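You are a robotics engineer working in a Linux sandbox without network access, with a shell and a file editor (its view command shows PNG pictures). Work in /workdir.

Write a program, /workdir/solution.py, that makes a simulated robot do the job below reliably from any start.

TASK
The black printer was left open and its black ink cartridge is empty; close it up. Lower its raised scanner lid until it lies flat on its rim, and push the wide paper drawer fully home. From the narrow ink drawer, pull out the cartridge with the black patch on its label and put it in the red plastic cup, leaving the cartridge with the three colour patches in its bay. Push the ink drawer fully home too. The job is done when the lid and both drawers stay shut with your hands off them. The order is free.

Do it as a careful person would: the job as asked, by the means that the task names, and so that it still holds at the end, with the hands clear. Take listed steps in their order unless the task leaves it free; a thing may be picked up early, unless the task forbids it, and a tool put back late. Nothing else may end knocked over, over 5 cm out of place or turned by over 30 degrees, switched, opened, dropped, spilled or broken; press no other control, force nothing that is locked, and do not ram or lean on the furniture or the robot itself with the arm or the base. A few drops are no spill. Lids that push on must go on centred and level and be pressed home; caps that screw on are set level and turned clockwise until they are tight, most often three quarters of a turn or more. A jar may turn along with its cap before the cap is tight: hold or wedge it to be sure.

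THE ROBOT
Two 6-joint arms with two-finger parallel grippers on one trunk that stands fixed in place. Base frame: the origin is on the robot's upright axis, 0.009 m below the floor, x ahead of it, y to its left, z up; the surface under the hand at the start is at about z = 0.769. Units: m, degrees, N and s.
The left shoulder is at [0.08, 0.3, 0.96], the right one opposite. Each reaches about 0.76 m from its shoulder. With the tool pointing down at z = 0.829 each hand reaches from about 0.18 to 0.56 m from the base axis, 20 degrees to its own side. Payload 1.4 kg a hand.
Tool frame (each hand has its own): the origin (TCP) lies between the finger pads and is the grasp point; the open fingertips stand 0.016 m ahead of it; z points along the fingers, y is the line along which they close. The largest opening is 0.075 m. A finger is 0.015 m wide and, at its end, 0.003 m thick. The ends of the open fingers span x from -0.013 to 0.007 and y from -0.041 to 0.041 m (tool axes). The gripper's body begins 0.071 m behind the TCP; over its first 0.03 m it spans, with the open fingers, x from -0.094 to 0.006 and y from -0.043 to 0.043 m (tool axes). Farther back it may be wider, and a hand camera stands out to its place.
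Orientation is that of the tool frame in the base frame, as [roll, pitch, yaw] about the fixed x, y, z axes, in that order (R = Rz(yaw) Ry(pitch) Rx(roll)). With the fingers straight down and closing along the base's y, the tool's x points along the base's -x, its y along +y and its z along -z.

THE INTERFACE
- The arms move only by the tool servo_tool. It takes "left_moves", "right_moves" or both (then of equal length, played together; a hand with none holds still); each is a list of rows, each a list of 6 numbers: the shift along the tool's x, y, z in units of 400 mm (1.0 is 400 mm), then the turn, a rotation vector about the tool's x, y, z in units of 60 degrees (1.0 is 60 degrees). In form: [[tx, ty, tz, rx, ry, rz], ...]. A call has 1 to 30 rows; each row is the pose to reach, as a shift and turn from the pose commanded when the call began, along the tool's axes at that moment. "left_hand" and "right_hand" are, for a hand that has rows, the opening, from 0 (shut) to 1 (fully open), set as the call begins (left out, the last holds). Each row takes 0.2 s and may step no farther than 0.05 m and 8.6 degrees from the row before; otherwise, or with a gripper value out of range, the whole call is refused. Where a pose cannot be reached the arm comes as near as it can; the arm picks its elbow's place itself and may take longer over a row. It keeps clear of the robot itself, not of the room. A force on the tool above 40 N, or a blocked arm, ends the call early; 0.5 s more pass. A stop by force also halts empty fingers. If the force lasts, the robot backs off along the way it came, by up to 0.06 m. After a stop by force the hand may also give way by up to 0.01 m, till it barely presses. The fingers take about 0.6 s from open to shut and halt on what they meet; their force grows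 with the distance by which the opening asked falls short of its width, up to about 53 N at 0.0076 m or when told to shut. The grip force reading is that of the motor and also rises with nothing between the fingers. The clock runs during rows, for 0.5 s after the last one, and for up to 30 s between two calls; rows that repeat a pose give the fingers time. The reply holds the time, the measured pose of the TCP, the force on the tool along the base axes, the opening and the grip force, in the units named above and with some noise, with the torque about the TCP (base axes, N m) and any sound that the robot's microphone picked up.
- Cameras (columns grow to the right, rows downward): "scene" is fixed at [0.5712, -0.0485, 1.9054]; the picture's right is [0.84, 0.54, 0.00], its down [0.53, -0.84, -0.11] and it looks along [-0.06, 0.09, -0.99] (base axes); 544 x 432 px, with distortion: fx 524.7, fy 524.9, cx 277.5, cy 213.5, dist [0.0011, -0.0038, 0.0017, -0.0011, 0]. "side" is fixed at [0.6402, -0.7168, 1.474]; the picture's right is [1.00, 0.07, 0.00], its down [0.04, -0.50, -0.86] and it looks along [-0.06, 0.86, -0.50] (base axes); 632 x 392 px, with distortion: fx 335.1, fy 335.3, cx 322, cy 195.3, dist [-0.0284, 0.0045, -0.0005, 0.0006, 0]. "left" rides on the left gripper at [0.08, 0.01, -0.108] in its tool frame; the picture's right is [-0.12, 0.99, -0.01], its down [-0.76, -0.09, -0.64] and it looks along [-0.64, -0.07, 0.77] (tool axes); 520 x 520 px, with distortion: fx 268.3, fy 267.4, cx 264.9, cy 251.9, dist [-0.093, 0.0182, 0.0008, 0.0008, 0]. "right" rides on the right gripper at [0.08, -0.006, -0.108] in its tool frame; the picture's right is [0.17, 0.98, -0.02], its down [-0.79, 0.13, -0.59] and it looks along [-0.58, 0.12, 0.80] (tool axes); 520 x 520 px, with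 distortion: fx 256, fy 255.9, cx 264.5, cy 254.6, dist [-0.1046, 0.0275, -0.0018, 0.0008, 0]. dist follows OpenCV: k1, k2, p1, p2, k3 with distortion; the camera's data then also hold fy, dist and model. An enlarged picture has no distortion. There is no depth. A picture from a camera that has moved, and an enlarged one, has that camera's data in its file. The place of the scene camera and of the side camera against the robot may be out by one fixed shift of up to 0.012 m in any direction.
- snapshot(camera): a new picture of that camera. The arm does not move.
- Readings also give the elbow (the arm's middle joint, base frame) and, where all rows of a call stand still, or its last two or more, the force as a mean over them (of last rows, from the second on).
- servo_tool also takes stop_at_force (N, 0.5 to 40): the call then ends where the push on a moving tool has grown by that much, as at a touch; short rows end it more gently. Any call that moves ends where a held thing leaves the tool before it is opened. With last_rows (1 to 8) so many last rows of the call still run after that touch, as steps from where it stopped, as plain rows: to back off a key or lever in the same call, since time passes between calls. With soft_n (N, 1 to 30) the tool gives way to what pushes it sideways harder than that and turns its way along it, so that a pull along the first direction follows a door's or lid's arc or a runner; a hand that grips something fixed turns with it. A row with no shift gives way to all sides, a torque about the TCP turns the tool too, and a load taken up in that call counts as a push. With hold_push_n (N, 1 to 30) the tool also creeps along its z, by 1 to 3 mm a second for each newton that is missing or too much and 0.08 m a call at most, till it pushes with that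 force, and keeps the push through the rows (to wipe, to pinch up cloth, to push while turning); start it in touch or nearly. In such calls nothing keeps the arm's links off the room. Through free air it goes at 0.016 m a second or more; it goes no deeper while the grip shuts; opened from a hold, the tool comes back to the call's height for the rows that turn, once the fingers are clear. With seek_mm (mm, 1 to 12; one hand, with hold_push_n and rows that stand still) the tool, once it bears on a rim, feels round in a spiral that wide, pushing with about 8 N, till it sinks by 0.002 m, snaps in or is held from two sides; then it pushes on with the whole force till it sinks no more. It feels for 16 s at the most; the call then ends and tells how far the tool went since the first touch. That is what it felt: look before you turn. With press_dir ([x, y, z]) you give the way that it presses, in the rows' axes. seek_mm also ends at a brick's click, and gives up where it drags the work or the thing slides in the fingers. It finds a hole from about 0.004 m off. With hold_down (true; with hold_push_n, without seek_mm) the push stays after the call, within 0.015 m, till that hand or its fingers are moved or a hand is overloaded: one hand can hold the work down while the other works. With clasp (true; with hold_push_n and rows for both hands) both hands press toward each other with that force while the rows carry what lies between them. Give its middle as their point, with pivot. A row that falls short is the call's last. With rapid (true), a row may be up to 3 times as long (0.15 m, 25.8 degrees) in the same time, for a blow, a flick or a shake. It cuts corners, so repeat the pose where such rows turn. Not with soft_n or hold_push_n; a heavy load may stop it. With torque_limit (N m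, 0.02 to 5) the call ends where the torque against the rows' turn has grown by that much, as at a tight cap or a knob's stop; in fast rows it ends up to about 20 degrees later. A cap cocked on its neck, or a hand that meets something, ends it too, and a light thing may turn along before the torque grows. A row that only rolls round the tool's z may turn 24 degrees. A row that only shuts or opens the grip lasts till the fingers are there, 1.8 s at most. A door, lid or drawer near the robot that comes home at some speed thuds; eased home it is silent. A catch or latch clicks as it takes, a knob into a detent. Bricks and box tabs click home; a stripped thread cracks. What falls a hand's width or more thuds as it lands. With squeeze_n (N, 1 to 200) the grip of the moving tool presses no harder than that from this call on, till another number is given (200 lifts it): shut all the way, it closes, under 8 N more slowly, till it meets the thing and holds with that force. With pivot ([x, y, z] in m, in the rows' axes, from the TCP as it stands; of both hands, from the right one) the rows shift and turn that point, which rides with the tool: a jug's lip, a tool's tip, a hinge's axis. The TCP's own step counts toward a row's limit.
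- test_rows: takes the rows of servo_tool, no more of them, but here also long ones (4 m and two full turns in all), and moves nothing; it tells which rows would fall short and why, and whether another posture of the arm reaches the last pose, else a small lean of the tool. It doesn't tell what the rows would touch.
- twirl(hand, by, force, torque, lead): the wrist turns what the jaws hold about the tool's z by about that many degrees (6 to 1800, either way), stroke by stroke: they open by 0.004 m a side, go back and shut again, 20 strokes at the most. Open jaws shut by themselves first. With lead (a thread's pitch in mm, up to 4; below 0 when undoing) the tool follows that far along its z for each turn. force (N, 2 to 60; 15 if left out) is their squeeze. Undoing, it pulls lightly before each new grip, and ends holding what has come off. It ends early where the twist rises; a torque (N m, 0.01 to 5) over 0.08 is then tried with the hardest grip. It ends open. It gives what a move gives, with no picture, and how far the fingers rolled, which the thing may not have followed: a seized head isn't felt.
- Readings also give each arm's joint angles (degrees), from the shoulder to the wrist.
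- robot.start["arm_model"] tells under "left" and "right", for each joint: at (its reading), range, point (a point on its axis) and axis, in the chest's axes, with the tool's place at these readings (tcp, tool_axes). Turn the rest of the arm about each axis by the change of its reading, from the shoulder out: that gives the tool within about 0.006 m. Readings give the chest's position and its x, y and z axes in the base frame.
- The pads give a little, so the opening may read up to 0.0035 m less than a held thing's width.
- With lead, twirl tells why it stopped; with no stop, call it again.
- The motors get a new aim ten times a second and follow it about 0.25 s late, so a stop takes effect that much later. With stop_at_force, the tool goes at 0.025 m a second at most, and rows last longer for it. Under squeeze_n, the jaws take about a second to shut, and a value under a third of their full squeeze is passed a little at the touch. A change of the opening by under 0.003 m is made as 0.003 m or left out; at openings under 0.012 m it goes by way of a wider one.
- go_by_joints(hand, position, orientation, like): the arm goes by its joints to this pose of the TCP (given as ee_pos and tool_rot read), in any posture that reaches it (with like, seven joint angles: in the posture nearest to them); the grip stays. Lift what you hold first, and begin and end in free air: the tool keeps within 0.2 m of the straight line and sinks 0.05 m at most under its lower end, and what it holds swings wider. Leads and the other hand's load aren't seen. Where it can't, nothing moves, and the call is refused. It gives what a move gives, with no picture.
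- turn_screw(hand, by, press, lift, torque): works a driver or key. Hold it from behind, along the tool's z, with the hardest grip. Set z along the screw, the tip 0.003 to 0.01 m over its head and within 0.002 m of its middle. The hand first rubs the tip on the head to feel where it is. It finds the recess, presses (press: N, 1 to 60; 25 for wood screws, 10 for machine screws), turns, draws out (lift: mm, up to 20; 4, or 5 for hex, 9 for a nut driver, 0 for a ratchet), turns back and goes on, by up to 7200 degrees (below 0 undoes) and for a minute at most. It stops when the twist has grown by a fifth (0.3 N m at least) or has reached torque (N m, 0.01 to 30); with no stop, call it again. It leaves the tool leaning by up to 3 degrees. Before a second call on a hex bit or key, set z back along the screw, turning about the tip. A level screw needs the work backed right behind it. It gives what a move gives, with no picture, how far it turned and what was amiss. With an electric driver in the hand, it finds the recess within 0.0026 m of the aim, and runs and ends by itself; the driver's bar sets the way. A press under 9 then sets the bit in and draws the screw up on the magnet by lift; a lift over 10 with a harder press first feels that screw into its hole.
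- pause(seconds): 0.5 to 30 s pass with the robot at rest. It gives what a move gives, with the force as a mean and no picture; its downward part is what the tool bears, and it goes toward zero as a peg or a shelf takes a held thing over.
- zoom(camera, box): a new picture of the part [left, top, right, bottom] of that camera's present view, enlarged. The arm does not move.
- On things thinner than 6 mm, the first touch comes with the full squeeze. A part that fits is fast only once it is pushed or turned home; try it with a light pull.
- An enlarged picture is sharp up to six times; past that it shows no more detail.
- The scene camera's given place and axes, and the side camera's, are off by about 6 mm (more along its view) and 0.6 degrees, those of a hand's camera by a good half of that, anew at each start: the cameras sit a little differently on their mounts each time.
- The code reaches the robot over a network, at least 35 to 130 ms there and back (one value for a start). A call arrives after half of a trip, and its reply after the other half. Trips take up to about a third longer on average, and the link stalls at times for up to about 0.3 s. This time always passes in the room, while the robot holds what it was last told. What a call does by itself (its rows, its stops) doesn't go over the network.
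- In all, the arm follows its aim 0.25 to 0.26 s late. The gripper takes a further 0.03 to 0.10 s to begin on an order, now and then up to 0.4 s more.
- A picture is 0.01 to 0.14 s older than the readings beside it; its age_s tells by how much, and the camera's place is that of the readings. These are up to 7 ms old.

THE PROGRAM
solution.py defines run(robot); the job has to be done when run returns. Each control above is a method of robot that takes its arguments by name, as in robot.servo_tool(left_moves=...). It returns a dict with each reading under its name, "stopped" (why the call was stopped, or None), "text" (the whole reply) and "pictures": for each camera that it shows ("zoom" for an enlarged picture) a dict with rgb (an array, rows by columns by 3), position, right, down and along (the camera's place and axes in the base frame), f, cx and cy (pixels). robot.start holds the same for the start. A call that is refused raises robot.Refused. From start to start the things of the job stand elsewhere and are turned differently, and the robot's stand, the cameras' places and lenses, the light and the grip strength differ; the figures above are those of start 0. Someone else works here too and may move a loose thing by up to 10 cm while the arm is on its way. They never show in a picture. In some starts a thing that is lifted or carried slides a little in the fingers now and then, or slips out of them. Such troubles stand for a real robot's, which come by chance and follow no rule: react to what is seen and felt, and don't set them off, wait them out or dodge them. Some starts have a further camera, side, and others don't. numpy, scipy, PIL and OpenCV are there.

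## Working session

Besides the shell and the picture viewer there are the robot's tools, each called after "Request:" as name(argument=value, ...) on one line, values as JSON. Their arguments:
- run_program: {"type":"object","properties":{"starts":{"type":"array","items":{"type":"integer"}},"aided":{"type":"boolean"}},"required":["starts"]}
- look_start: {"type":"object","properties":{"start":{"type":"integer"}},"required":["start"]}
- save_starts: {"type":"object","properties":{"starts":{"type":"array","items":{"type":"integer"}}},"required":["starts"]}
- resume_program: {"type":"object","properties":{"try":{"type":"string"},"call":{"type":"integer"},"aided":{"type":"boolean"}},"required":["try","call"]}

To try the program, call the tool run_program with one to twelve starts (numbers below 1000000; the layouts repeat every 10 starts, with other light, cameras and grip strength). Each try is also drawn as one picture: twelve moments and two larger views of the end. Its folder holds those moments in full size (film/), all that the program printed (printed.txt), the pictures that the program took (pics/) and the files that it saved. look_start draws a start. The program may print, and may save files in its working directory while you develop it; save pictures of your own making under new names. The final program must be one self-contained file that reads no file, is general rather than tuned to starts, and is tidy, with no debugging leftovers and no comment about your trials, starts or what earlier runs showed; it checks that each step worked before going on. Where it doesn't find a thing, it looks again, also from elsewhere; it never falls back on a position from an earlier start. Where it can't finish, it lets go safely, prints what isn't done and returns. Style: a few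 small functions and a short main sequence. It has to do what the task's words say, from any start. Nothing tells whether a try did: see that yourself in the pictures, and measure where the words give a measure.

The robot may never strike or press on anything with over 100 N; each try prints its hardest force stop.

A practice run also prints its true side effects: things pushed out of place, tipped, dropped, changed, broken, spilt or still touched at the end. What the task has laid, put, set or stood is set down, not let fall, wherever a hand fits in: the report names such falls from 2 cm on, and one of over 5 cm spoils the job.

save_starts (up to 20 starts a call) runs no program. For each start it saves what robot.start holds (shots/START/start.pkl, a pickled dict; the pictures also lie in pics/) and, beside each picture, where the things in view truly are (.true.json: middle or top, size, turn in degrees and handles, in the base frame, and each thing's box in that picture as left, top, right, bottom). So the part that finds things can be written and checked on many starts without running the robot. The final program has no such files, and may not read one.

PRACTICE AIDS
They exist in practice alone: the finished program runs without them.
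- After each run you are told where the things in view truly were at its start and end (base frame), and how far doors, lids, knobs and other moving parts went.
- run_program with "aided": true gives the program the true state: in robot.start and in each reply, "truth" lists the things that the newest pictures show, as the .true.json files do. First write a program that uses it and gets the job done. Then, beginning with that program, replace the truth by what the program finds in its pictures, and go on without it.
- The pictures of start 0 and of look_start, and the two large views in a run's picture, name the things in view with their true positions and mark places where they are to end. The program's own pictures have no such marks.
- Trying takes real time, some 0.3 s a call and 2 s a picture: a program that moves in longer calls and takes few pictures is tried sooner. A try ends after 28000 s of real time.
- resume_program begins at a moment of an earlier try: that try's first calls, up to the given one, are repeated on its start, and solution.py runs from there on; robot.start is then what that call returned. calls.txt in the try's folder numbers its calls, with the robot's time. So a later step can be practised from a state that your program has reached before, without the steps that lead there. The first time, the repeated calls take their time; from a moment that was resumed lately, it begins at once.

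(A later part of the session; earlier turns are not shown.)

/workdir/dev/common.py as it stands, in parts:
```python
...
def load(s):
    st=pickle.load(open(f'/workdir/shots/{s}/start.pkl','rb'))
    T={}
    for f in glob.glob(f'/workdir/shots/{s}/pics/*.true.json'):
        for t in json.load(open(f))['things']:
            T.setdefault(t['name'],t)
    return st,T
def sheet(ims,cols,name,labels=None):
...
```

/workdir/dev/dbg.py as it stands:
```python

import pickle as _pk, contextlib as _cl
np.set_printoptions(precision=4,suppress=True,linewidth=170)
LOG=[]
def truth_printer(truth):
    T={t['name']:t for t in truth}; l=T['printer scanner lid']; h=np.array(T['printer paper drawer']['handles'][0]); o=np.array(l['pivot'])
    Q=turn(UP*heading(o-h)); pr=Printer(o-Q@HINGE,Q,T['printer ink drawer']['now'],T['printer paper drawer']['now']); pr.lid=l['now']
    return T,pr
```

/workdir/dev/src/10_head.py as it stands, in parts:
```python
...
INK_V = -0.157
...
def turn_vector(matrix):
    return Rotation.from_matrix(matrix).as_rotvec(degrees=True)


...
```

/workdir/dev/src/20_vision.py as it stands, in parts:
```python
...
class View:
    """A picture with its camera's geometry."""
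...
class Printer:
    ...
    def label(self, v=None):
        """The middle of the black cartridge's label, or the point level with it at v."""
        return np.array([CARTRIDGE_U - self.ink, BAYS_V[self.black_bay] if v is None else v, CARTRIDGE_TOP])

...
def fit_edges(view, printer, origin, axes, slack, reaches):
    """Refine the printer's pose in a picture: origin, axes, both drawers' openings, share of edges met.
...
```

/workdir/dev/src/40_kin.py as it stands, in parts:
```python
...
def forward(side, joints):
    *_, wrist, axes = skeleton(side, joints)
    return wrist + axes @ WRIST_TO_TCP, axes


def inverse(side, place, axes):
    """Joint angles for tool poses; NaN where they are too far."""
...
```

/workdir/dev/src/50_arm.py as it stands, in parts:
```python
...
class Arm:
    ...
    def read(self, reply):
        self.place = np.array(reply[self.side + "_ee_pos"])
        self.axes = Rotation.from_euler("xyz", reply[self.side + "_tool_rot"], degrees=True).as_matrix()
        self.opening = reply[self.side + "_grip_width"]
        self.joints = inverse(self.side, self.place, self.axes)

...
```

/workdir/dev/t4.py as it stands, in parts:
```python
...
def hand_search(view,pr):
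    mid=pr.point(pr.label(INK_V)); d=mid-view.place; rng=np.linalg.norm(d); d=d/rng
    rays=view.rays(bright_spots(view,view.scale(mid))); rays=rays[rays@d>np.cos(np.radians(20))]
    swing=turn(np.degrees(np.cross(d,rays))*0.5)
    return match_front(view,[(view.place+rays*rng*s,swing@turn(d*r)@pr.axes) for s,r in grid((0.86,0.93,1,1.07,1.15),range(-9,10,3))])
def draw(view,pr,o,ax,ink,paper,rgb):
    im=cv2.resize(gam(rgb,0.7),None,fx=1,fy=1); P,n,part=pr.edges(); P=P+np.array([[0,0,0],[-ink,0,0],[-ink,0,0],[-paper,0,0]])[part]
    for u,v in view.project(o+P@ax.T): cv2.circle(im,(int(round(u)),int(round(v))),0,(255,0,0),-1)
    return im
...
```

```bash
cd /workdir/dev; cat > t7.py <<'E'
from t4 import *
exec(open('src/40_kin.py').read()+open('dbg.py').read())
ims=[];R=[]
for s in (21,33,25):
    D=pickle.load(open(f'../runs/006_start{s}/log.pkl','rb')); T,pr=truth_printer(D['T'].values()); pr.patch_ends=[1 if s!=21 else -1,-1]
    for side in('left','right'):
        rows=[]
        for sd,p,A,q,aim,z in D['hand']:
            if sd!=side: continue
            v=View(z)
            try: mid,ax,gap=hand_search(v,pr)
            except Trouble: print('fail'); ims.append(z['rgb']); continue
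            oo,ax,ink,paper,met=fit_edges(v,pr,mid-ax@pr.label(INK_V),ax,(0.05,10,0.001,0.001),(0.008,0.005,0.003,0.001))
            E=pr.axes@ax.T; pt=pr.origin+E@(p-oo); dq=inverse(sd,pt,E@A)-q
            print(s,sd[0],q.round().astype(int),((pt-p)*1000).round(1),turn_vector(E).round(1),'dq',dq.round(1),np.round(met,1))
            if min(met[1:])>0.45: rows.append((q,pt,E@A,aim))
            else: ims.append(draw(v,pr,oo,ax,ink,paper,z['rgb']))
        R.append((s,side,rows))
pickle.dump(R,open('../tmp/err.pkl','wb'))
if ims: sheet(ims[:6],3,'a.png')
E
python3 t7.py
```

```text
21 l [-53  41  57  73  43 -56] [-1.5 -0.5 -1.4] [ 1.1 -2.6 -2.2] dq [-1.1 -2.7  5.9 -5.5  2.5  2.2] [0.9 0.9 1.  1. ]
21 l [-53  55  47  70  49 -49] [-0.9 -3.1 -1.1] [ 1.4 -2.7 -2. ] dq [-1.1 -2.1  5.5 -5.5  2.8  2.1] [0.7 0.9 1.  0.9]
21 l [-19 -18 142   6  -2 -41] [ 6.2 -3.4 -3. ] [ 2.1 -1.8 -0.3] dq [-1.6  1.5  0.2 -2.7  2.6  1.1] [0.2 1.  0.8 1. ]
21 l [-33 -10 145  -3  41   1] [-1.  -4.8  0.9] [ 2.7 -2.6  1.4] dq [-3.1  1.9  0.5 -2.8  5.8 -0.3] [0.5 0.8 0.6 1. ]
21 l [-13  10 137 -24  -5 -32] [ 4.8 -4.3 -1. ] [ 2.2 -1.8 -0. ] dq [-1.5  1.  -0.3 -1.9  2.6  1.3] [0.1 0.9 0.6 1. ]
21 l [-43  14 112  23  31 -70] [ 0.6  1.4 -4.4] [ 1.6 -3.5 -1.5] dq [-0.9 -0.7  3.9 -6.1  2.7  2.8] [0.6 0.9 1.  1. ]
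fail
21 l [ -3   7 121  16 -10 -47] [ 4.5 -0.3 -4.5] [ 1.8 -1.2 -1.2] dq [-0.6  0.8  0.2 -1.9  1.2  1.6] [0.4 1.  1.  1. ]
21 l [-18  -6 141  -7  13 -14] [ 2.  -2.  -1.5] [ 2.3 -2.6  0.5] dq [-2.   0.6  1.7 -4.3  3.8  0.9] [0.5 0.8 0.6 1. ]
21 l [-22  10 132 -21   9 -45] [ 5.4  0.4 -0.3] [ 2.  -1.5 -0.1] dq [-0.4  1.  -0.4 -1.6  1.5  1.9] [0.1 1.  1.  1. ]
21 r [ 53  35  95   5 -35  -4] [-5.1  0.1 -3. ] [-1.8 -3.  -0.5] dq [ 1.6  0.4  2.1 -3.5 -3.9 -1.3] [0.6 0.7 1.  1. ]
21 r [ 62  17 122 -10 -36 -24] [-5.4 -0.2 -5.5] [-1.7 -3.2 -0.8] dq [ 2.   1.6  1.6 -4.  -4.5 -1.3] [0.7 0.7 1.  0.9]
fail
21 r [ 47   5 125  -2 -14 -28] [25.5 17.7 -6.6] [-0.4  4.7  1. ] dq [ -2.5   7.8 -10.7   6.5   4.6   0.2] [0.4 0.5 0.2 0.9]
21 r [ 39  27  93  24 -22  -9] [-2.7  2.2  2.3] [-2.   0.2 -0.1] dq [ 0.9  0.8 -1.9  2.5 -1.7  0. ] [0.5 0.9 1.  0.9]
21 r [ 61  52  49  47 -26  50] [ 1.  -1.9 -3.2] [-1.5 -1.   0.7] dq [ 0.2  0.2  0.5 -0.5 -1.1 -1.4] [0.1 1.  0.8 1. ]
21 r [ 61  52  55  43 -32  54] [-0.3 -2.9 -5.5] [-1.5 -2.2  0.7] dq [ 0.6 -0.9  3.6 -3.4 -2.2 -1.8] [0.3 0.8 0.7 1. ]
21 r [ 64  49  68  26 -43  32] [ 0. -1. -5.] [-1.8 -1.8 -0.1] dq [ 0.6  0.8  0.5 -1.4 -2.3 -1.3] [0.1 0.8 0.5 1. ]
21 r [ 47  35  70  41 -19 -15] [-4.7  1.9  0.4] [-2.  -1.4 -0. ] dq [ 1.4  0.1  0.3  0.1 -2.8 -0.1] [0.9 0.9 1.  0.9]
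21 r [ 52   8 120   1 -21   8] [-5.9  1.  -2.4] [-1.9 -2.2 -1. ] dq [ 2.3  0.2  1.  -1.2 -4.4 -0.3] [0.7 0.8 1.  1. ]
33 l [-42 -13 137   7  16 -56] [ -1.5   7.9 -16.3] [ 5.7 -1.7 -0.9] dq [-1.4  1.3  1.9 -1.8  4.   3.8] [0.8 0.8 0.7 1. ]
33 l [-59  32  77  39  25 -67] [-0.9 12.4 -9.6] [ 5.4 -1.2 -2.5] dq [-0.2  0.2  1.1  0.7  2.1  4.4] [0.9 0.9 1.  1. ]
33 l [-31  12 135 -24  10 -43] [ -0.9   6.4 -12.2] [ 5.4 -0.5 -0.7] dq [-0.7  1.4  0.1 -0.   2.7  4.1] [0.8 0.6 0.4 1. ]
33 l [-55  26  94  36  37 -83] [-2.5 12.  -8. ] [ 5.5 -0.8 -2.6] dq [-0.4  0.   1.9 -0.6  2.6  4.5] [0.8 0.9 1.  1. ]
fail
33 l [-21   5 124  14   1 -61] [-6.6  3.9 -6.5] [ 5.1  0.9 -1.6] dq [-1.5  0.5 -0.9  3.   3.5  2.6] [0.9 1.  0.8 0.9]
33 l [-38  -2 136  -1  29 -29] [-4.8  2.5 -5.9] [ 6.6 -0.4  1.3] dq [-3.1  2.4 -1.4  2.5  6.9  0.8] [0.9 0.7 0.4 0.9]
33 l [-30   0 153 -24  12 -65] [ -1.   10.6 -12.3] [ 4.6  0.4 -2.7] dq [ 1.4  1.6  0.3 -0.5 -0.7  5.7] [0.8 0.5 0.5 1. ]
33 l [-38  14 126 -16  23 -55] [  5.8  12.1 -10.6] [ 5.2  2.  -4.5] dq [ 2.7  1.2 -1.8  2.9 -4.3  6.9] [0.5 0.9 1.  0.3]
fail
33 r [ 43  36  75  51 -16  22] [ 5.6  0.3 -3.9] [-0.1  0.6 -3. ] dq [-0.5  2.3 -3.1  2.  -0.5  2.6] [0.6 0.9 1.  1. ]
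33 r [ 48  20 121  -7 -31  -8] [ 6.1  0.1 -5.1] [ 1.   0.5 -1.6] dq [-0.8  1.6 -1.4  0.2  0.1  1.5] [0.5 0.9 1.  0.9]
33 r [ 57  -3 145 -15 -32 -28] [ 1.9  3.7 -6. ] [ 0.5  0.8 -1.9] dq [ 0.2  2.5 -1.5  0.4 -1.1  2.4] [0.9 0.8 1.  0.9]
33 r [ 37 -15 143  -1  -6 -34] [-3.   3.8 -4.3] [ 0.7  1.3 -1.9] dq [ 1.3  1.  -0.4  0.4 -1.7  3. ] [1.  0.9 1.  0.9]
33 r [ 31  11 114  16 -17 -17] [ 4.1  2.6 -2.5] [ 1.1  1.9 -1.9] dq [-0.4  2.2 -3.2  2.8  0.6  2.4] [0.6 1.  1.  0.8]
33 r [ 58  27  92  29 -24  47] [ 7.4 -4.4 -9. ] [ 0.5 -0.8 -1.7] dq [-0.8  0.3  2.  -2.9 -0.8  0.7] [0.7 0.8 0.8 1. ]
fail
33 r [ 61  36  75  65 -52  64] [ 7.8 -9.7 -3.9] [ 1.8 -1.4 -0.1] dq [-1.5 -3.3  6.4 -7.1 -0.2 -2.3] [0.7 0.9 0.7 0.8]
33 r [ 41  11 124  -6  -8 -46] [-0.5  3.4 -5.6] [ 0.3  2.2 -1.5] dq [ 0.3  1.5 -2.1  2.3 -0.3  2.5] [0.9 1.  1.  0.8]
33 r [ 40  41  53  68 -14  66] [ 7.4 -5.7 -3.7] [ 0.9  0.9 -2. ] dq [-1.4  0.8 -0.6  0.2  1.   1. ] [0.9 1.  1.  0.8]
25 l [ -4 -21 132  55  25 -84] [-0.9  0.5 -4.8] [ 0.1 -1.3  1.3] dq [-0.3 -0.9  1.9 -1.5  0.6 -1.7] [0.8 0.5 1.  0.9]
25 l [ -5 -31 148  39  36 -82] [ 0.5  2.9 -3.8] [-0.7 -1.1  0.7] dq [ 1.4 -0.7  1.6 -2.3 -0.9  0.4] [0.8 0.8 1.  1. ]
25 l [ -26  -16  136   57   42 -105] [-0.2  3.4 -6. ] [ 0.4 -1.4  1.1] dq [ 0.1 -0.2  2.  -1.9  1.  -1.3] [0.6 0.7 1.  0.9]
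25 l [  9 -10 138  36  23 -99] [ 2.3  3.2 -1.6] [-2.   0.3  1.1] dq [ 1.8  1.4 -1.1  0.4 -2.   0.1] [0.5 0.9 1.  0.8]
25 l [ 25 -27 132  52   1 -66] [ 5.4  4.9 -3.4] [-2.3  1.   1.4] dq [ 1.7  3.3 -1.3 -0.1 -1.6 -0.3] [0.6 1.  0.9 1. ]
25 l [ 24 -24 132  52   8 -88] [ 2.4  5.4 -3.7] [-2.2  0.5  1.6] dq [ 2.2  2.3 -0.8 -0.2 -1.9  0. ] [0.5 1.  1.  0.9]
25 l [  -8  -36  139   54   35 -103] [-0.8  3.3 -2.9] [-1.  -0.8  0.9] dq [ 1.7 -1.1  1.3 -1.4 -1.1  0.5] [0.9 0.8 1.  0.9]
25 l [-12   1 135  46  49 -88] [ 3.8 21.8 -9.6] [ 3.3 -3.3 -5.8] dq [  3.4  -5.1   9.9 -19.3   2.9  15.1] [0.4 0.5 0.8 0.1]
25 l [ 19 -10 127  41  10 -85] [ 2.5  2.9 -0.8] [-2.4  0.4  1.1] dq [ 1.6  1.7 -1.5  1.  -2.2 -0.4] [0.4 1.  1.  1. ]
25 l [ 28 -12 125  45   6 -48] [ 5.3  3.2 -3.1] [-2.3  0.7  1.4] dq [ 1.1  3.  -2.   0.8 -1.5 -0.9] [0.5 1.  1.  1. ]
25 r [ 62  46  62  19   8 -45] [ -2.5 -17.7  -4.7] [ 0.3  0.5 -2.4] dq [-0.3 -4.4  8.7 -4.5 -1.3  1.7] [0.6 0.8 0.9 0.8]
25 r [ 68  47  60  19   2 -10] [ -5.6 -15.2  -7.4] [ 0.3  0.5 -2.1] dq [ 0.2 -4.3  9.3 -5.1 -1.5  1.8] [0.8 0.9 1.  0.9]
25 r [ 72  61  47  17 -18 -18] [ -7.3 -11.3  -7.1] [ 0.4  0.9 -1.6] dq [ 0.4 -3.6  8.1 -3.9 -1.1  2.1] [0.5 0.8 1.  0.9]
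25 r [ 72  61  47  13 -14 -11] [ -6.9 -12.3  -9.8] [ 1.2  0.3 -1.3] dq [ 0.4 -4.6 11.5 -7.6 -1.1  1.5] [0.7 0.8 1.  0.9]
25 r [66 56 48 33  7 -9] [ -6.5 -11.2 -10.5] [ 1.1 -0.2 -1.9] dq [ 0.4 -5.4 13.  -8.8 -1.4  1.8] [0.9 0.7 0.8 0.9]
25 r [65 57 42 39 -4 10] [ -9.8 -10.8  -7.7] [ 1.3 -0.  -1.8] dq [ 0.6 -6.7 14.8 -9.  -1.2  2.1] [0.9 0.8 1.  0.9]
25 r [69 63 33 33  0  3] [ -5.3 -14.4  -9.4] [ 0.5  0.3 -1.9] dq [  0.2  -8.   17.6 -10.   -1.4   1.7] [0.8 0.9 1.  1. ]
25 r [63 43 76  8 -1 17] [ -7.8 -14.3  -9.6] [ 1.6  0.  -1.3] dq [ 0.1 -3.7  9.6 -7.3 -0.8  1.5] [0.7 0.7 0.7 0.9]
25 r [60 56 49 27  8 13] [-17.3  11.6 -23.2] [ 4.6 -2.1 -8.2] dq [  3.7  -4.1  16.3 -17.7  -9.1   7.7] [0.5 0.7 0.8 0.1]
25 r [ 73  51  58  22 -11 -10] [ -7.9 -11.3 -11.2] [ 1.2  0.1 -1.6] dq [ 0.6 -3.9 10.  -6.9 -1.5  1.8] [0.6 0.8 1.  1. ]
```

```bash
cd /workdir/dev; cat > t8.py <<'E'
from t4 import *
exec(open('src/40_kin.py').read())
for s,side,rows in pickle.load(open('../tmp/err.pkl','rb')):
    q=np.array([r[0] for r in rows]);P=np.array([r[1] for r in rows]);A=np.array([r[2] for r in rows]);aim=np.array([r[3] for r in rows])
    def res(x):
        p,a=forward(side,q+x[:6]+np.sign(aim-q)*x[9]); return np.c_[(p+a@x[6:9]/1000-P)*1000,turn_vector(a@A.transpose(0,2,1))]
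    x=least_squares(lambda x:np.r_[(res(x)*[.5,.5,.5,2,2,2]).ravel(),x/3],np.zeros(10)).x
    print(s,side,len(rows),x.round(1),'rms',np.sqrt((res(x)**2).mean(0)).round(1),'| track err',np.abs(aim-q).mean(0).round(1))
E
python3 t8.py
```

```text
21 left 9 [-1.4 -0.1  0.8 -2.   2.7  1.2  0.5  0.9  3.3  0. ] rms [2.1 3.4 1.5 0.4 0.6 0.6] | track err [0.1 0.6 0.7 0.7 0.4 0.3]
21 right 8 [ 0.7  0.4  1.1 -1.4 -2.4 -1.  -2.2  1.9 -2.7 -0. ] rms [2.2 2.2 3.  0.2 1.  0.3] | track err [0.2 0.7 0.8 0.5 0.2 0.4]
33 left 5 [-0.3 -0.3  0.7  1.5  2.3  4.3  2.  -0.4  4.7  0.2] rms [1.3 2.1 2.7 0.5 0.5 0.8] | track err [0.2 0.5 0.5 0.5 0.3 0.2]
33 right 9 [-0.1  0.   0.8  0.1 -0.3  2.2 -6.6 -0.7  4.6 -0.1] rms [1.6 1.8 2.4 0.5 0.8 0.6] | track err [0.2 0.6 0.5 0.4 0.4 0.4]
25 left 9 [-0.6  1.   0.1 -0.1 -0.4 -2.5 -6.1 -0.5  1.8  0.1] rms [1.9 1.6 2.5 0.8 0.8 0.2] | track err [0.2 0.4 0.5 0.3 0.3 0.2]
25 right 9 [ 0.4 -1.5  4.9 -3.8 -1.3  1.8  6.6 -0.9 -7.7 -0.1] rms [1.7 2.5 1.7 0.6 0.3 0.2] | track err [0.6 1.  0.4 0.7 0.8 0.4]
```

View /workdir/tmp/a.png

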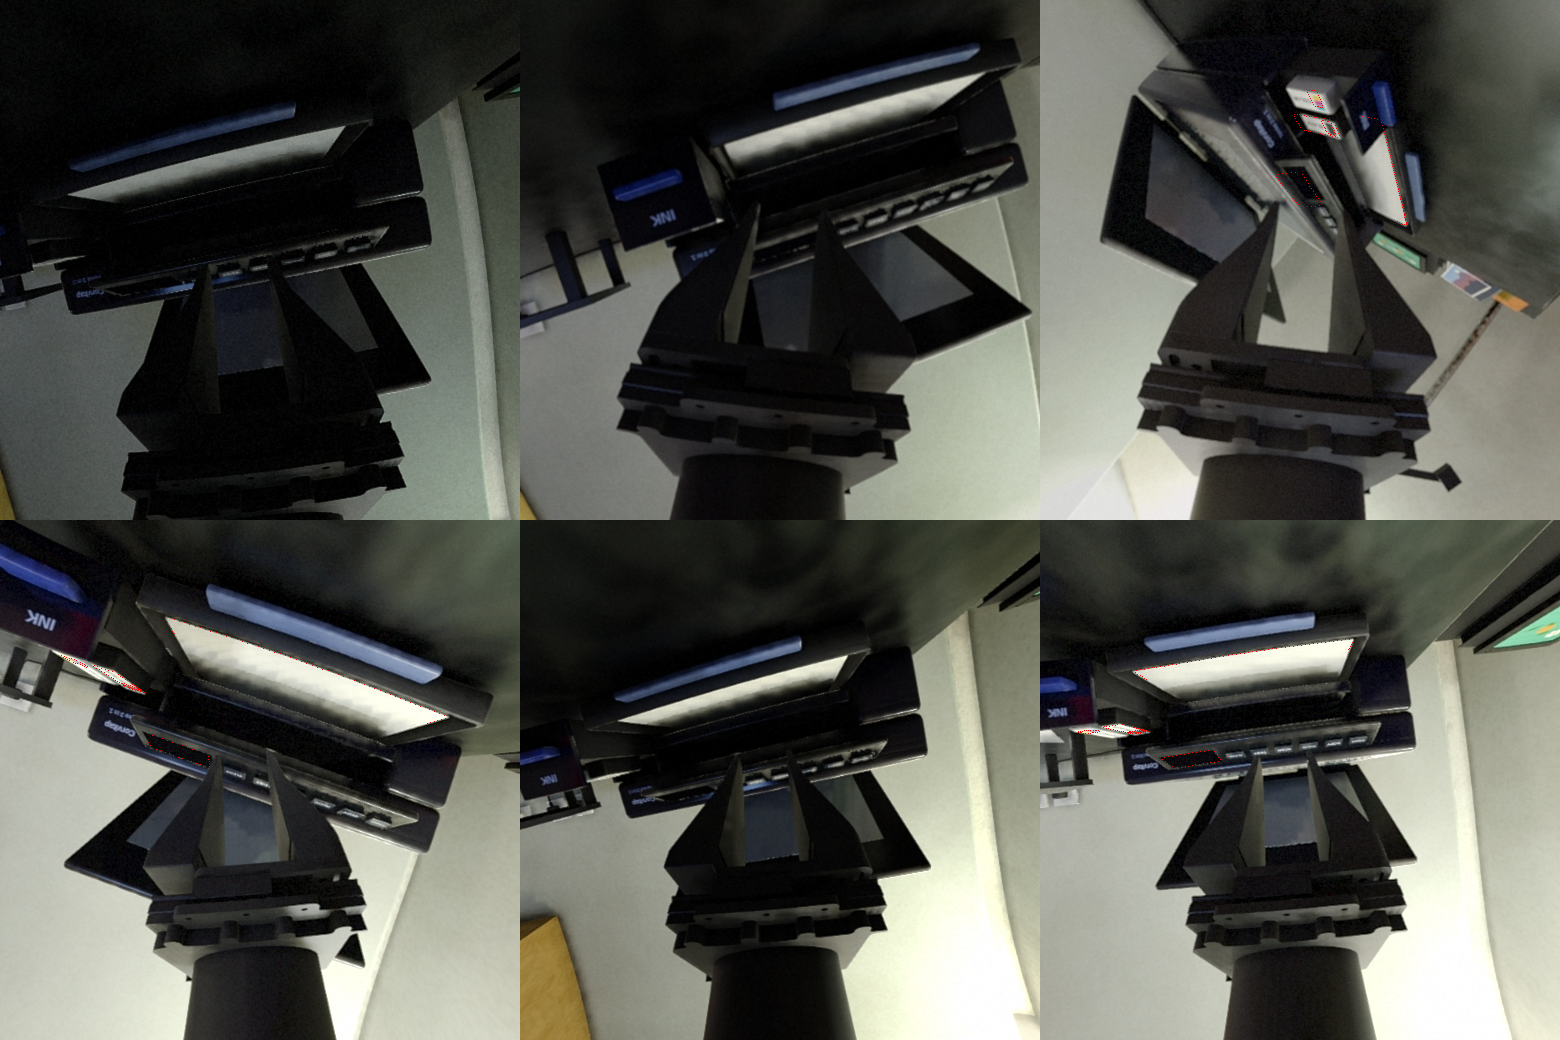

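```bash
cd /workdir; ls; ls src dev runs; cat src/10_head.py src/20_vision.py
```

```text
dev
pics
runs
shots
solution.py
start0
tmp
dev:
common.py
dbg.py
lib0.py
meas.py
src
t1.py
t2.py
t3.py
t4.py
t5.py
t6.py
t7.py
t8.py
vis0.py

runs:
002_start12
002_start4
002_start9
003_start14
004_start14
005_start1
006_start21
006_start25
006_start33ls: cannot access 'src': No such file or directory
cat: src/10_head.py: No such file or directory
cat: src/20_vision.py: No such file or directory
```

```bash
cd /workdir; cat src/40_kin.py src/50_arm.py; cat dev/t4.py; cat dev/common.py; cat dev/dbg.py
```

```text
from common import *
exec(open('src/10_head.py').read()+open('src/20_vision.py').read())
import time
def hand_search(view,pr):
    mid=pr.point(pr.label(INK_V)); d=mid-view.place; rng=np.linalg.norm(d); d=d/rng
    rays=view.rays(bright_spots(view,view.scale(mid))); rays=rays[rays@d>np.cos(np.radians(20))]
    swing=turn(np.degrees(np.cross(d,rays))*0.5)
    return match_front(view,[(view.place+rays*rng*s,swing@turn(d*r)@pr.axes) for s,r in grid((0.86,0.93,1,1.07,1.15),range(-9,10,3))])
def draw(view,pr,o,ax,ink,paper,rgb):
    im=cv2.resize(gam(rgb,0.7),None,fx=1,fy=1); P,n,part=pr.edges(); P=P+np.array([[0,0,0],[-ink,0,0],[-ink,0,0],[-paper,0,0]])[part]
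    for u,v in view.project(o+P@ax.T): cv2.circle(im,(int(round(u)),int(round(v))),0,(255,0,0),-1)
    return im
if __name__=='__main__':
  for s in (4,9,12):
    st,T=load(s); o,yaw,Q=frame(T); o=o+Q@[-0.322,0,0]
    v=View(st['pictures']['scene']); pos=v.on_level(bright_spots(v,v.f[0]/(v.place[2]-0.83)),0.831)
    mid,ax,gap=match_front(v,[(pos,turn(UP*y)) for y in range(-111,112,3)])
    pr=Printer(None,ax,0.096,PAPER_U-(CARTRIDGE_U-0.096)-gap); pr.origin=mid-ax@pr.label(INK_V)
    p=pic(f'../runs/002_start{s}/pics/002_zoom.png'); z=View(p); t=time.time()
    r=fit_edges(z,pr,pr.origin,pr.axes,(0.01,0.01,0.005,0.02),(0.01,0.006,0.003)); pr.origin,pr.axes,pr.ink,pr.paper,met=r
    pr.black_bay,pr.patch_ends=read_labels(z,pr)
    r=fit_edges(z,pr,pr.origin,pr.axes,(0.01,0.01,0.005,0.02),(0.003,0.001)); pr.origin,pr.axes,pr.ink,pr.paper,met=r
    print(s,(pr.origin-o)*1000,heading(pr.axes[:,0])-yaw,pr.ink-T['printer ink drawer']['now'],pr.paper,np.round(met,2),pr.black_bay,pr.patch_ends,time.time()-t)
  st,T=load(14); o,yaw,Q=frame(T); o=o+Q@[-0.322,0,0]
  pr=Printer(o,Q,0.0929,0.08); pr.patch_ends=[-1,-1]
  L=pickle.load(open('../runs/004_start14/log.pkl','rb')); ims=[]
  for p,R,z1,z2,q in L[:4]:
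    v=View(z1); mid,ax,gap=hand_search(v,pr); oo=mid-ax@pr.label(INK_V)
    for z,re in((z1,(0.008,0.005,0.003,0.001)),(z2,(0.002,0.001))):
        v=View(z); oo,ax,ink,paper,met=fit_edges(v,pr,oo,ax,(0.05,10,0.001,0.001),re)
        E=Q@ax.T; ptrue=o+E@(p-oo)
        print(((ptrue-p)*1000).round(1),turn_vector(E).round(2),round(ink,4),round(paper,4),np.round(met,2))
        ims.append(draw(v,pr,oo,ax,ink,paper,z['rgb']))
  sheet([ims[i] for i in(0,4,7)],3,'a.png')
import pickle, json, glob, os, numpy as np, cv2
from PIL import Image
def load(s):
    st=pickle.load(open(f'/workdir/shots/{s}/start.pkl','rb'))
    T={}
    for f in glob.glob(f'/workdir/shots/{s}/pics/*.true.json'):
        for t in json.load(open(f))['things']:
            T.setdefault(t['name'],t)
    return st,T
def sheet(ims,cols,name,labels=None):
    h=max(i.shape[0] for i in ims); w=max(i.shape[1] for i in ims)
    rows=(len(ims)+cols-1)//cols
    S=np.zeros((rows*h,cols*w,3),np.uint8)
    for k,i in enumerate(ims):
        if i.ndim==2: i=np.dstack([i]*3)
        i=np.ascontiguousarray(i).copy()
        if labels: cv2.putText(i,str(labels[k]),(5,20),0,0.7,(255,255,0),2)
        S[k//cols*h:k//cols*h+i.shape[0],k%cols*w:k%cols*w+i.shape[1]]=i
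    Image.fromarray(S).save('/workdir/tmp/'+name)
def gam(i,g=0.6):
    return (255*(i/255.)**g).astype(np.uint8)
from scipy.spatial.transform import Rotation as Rot
np.set_printoptions(precision=4,suppress=True,linewidth=170)
def proj(p,P):
    R=np.array([p['right'],p['down'],p['along']]); q=(np.asarray(P,float).reshape(-1,3)-p['position'])@R.T
    x,y=q[:,0]/q[:,2],q[:,1]/q[:,2]
    if 'dist' in p:
        k1,k2,p1,p2,k3=p['dist']; r=x*x+y*y; s=1+k1*r+k2*r*r
        x,y=x*s+2*p1*x*y+p2*(r+2*x*x),y*s+p1*(r+2*y*y)+2*p2*x*y
    return np.c_[x*p['f']+p['cx'],y*p.get('fy',p['f'])+p['cy']]
def rect(p,o,a,b,ra,rb,res,grid=0.01,g=0.6):
    A=np.arange(ra[0],ra[1],res);B=np.arange(rb[0],rb[1],res)
    P=np.array(o)+A[None,:,None]*np.array(a)+B[:,None,None]*np.array(b)
    uv=proj(p,P).reshape(len(B),len(A),2).astype(np.float32)
    im=gam(cv2.remap(p['rgb'],uv[...,0],uv[...,1],cv2.INTER_CUBIC),g).copy()
    if grid:
        ov=im.copy()
        for t in np.arange(np.ceil(ra[0]/grid),ra[1]/grid):
            x=int(round((t*grid-ra[0])/res)); cv2.line(ov,(x,0),(x,len(B)),(0,255,0),1)
        for t in np.arange(np.ceil(rb[0]/grid),rb[1]/grid):
            y=int(round((t*grid-rb[0])/res)); cv2.line(ov,(0,y),(len(A),y),(0,255,0),1)
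        im=cv2.addWeighted(im,0.8,ov,0.2,0)
        for t in np.arange(np.ceil(ra[0]/grid),ra[1]/grid):
            if t%2==0: cv2.putText(im,'%d'%round(t*grid*1000),(int((t*grid-ra[0])/res)-10,10),0,0.35,(255,255,0),1)
        for t in np.arange(np.ceil(rb[0]/grid),rb[1]/grid):
            if t%2==0: cv2.putText(im,'%d'%round(t*grid*1000),(0,int((t*grid-rb[0])/res)+4),0,0.35,(255,255,0),1)
    return im
def pic(f):
    p=json.load(open(f[:-4]+'.json')); p={k:(np.array(v) if isinstance(v,list) else v) for k,v in p.items()}; p['rgb']=np.array(Image.open(f).convert('RGB')); return p
def frame(T):
    l=T['printer scanner lid']; h=np.array(T['printer paper drawer']['handles'][0]); o=np.array(l['pivot'])
    yaw=np.degrees(np.arctan2(o[1]-h[1],o[0]-h[0])); o=o-[0,0,0.135]
    return o,yaw,Rot.from_euler('z',yaw,degrees=True).as_matrix()

import pickle as _pk, contextlib as _cl
np.set_printoptions(precision=4,suppress=True,linewidth=170)
LOG=[]
def truth_printer(truth):
    T={t['name']:t for t in truth}; l=T['printer scanner lid']; h=np.array(T['printer paper drawer']['handles'][0]); o=np.array(l['pivot'])
    Q=turn(UP*heading(o-h)); pr=Printer(o-Q@HINGE,Q,T['printer ink drawer']['now'],T['printer paper drawer']['now']); pr.lid=l['now']
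    return T,prcat: src/40_kin.py: No such file or directory
cat: src/50_arm.py: No such file or directory
```

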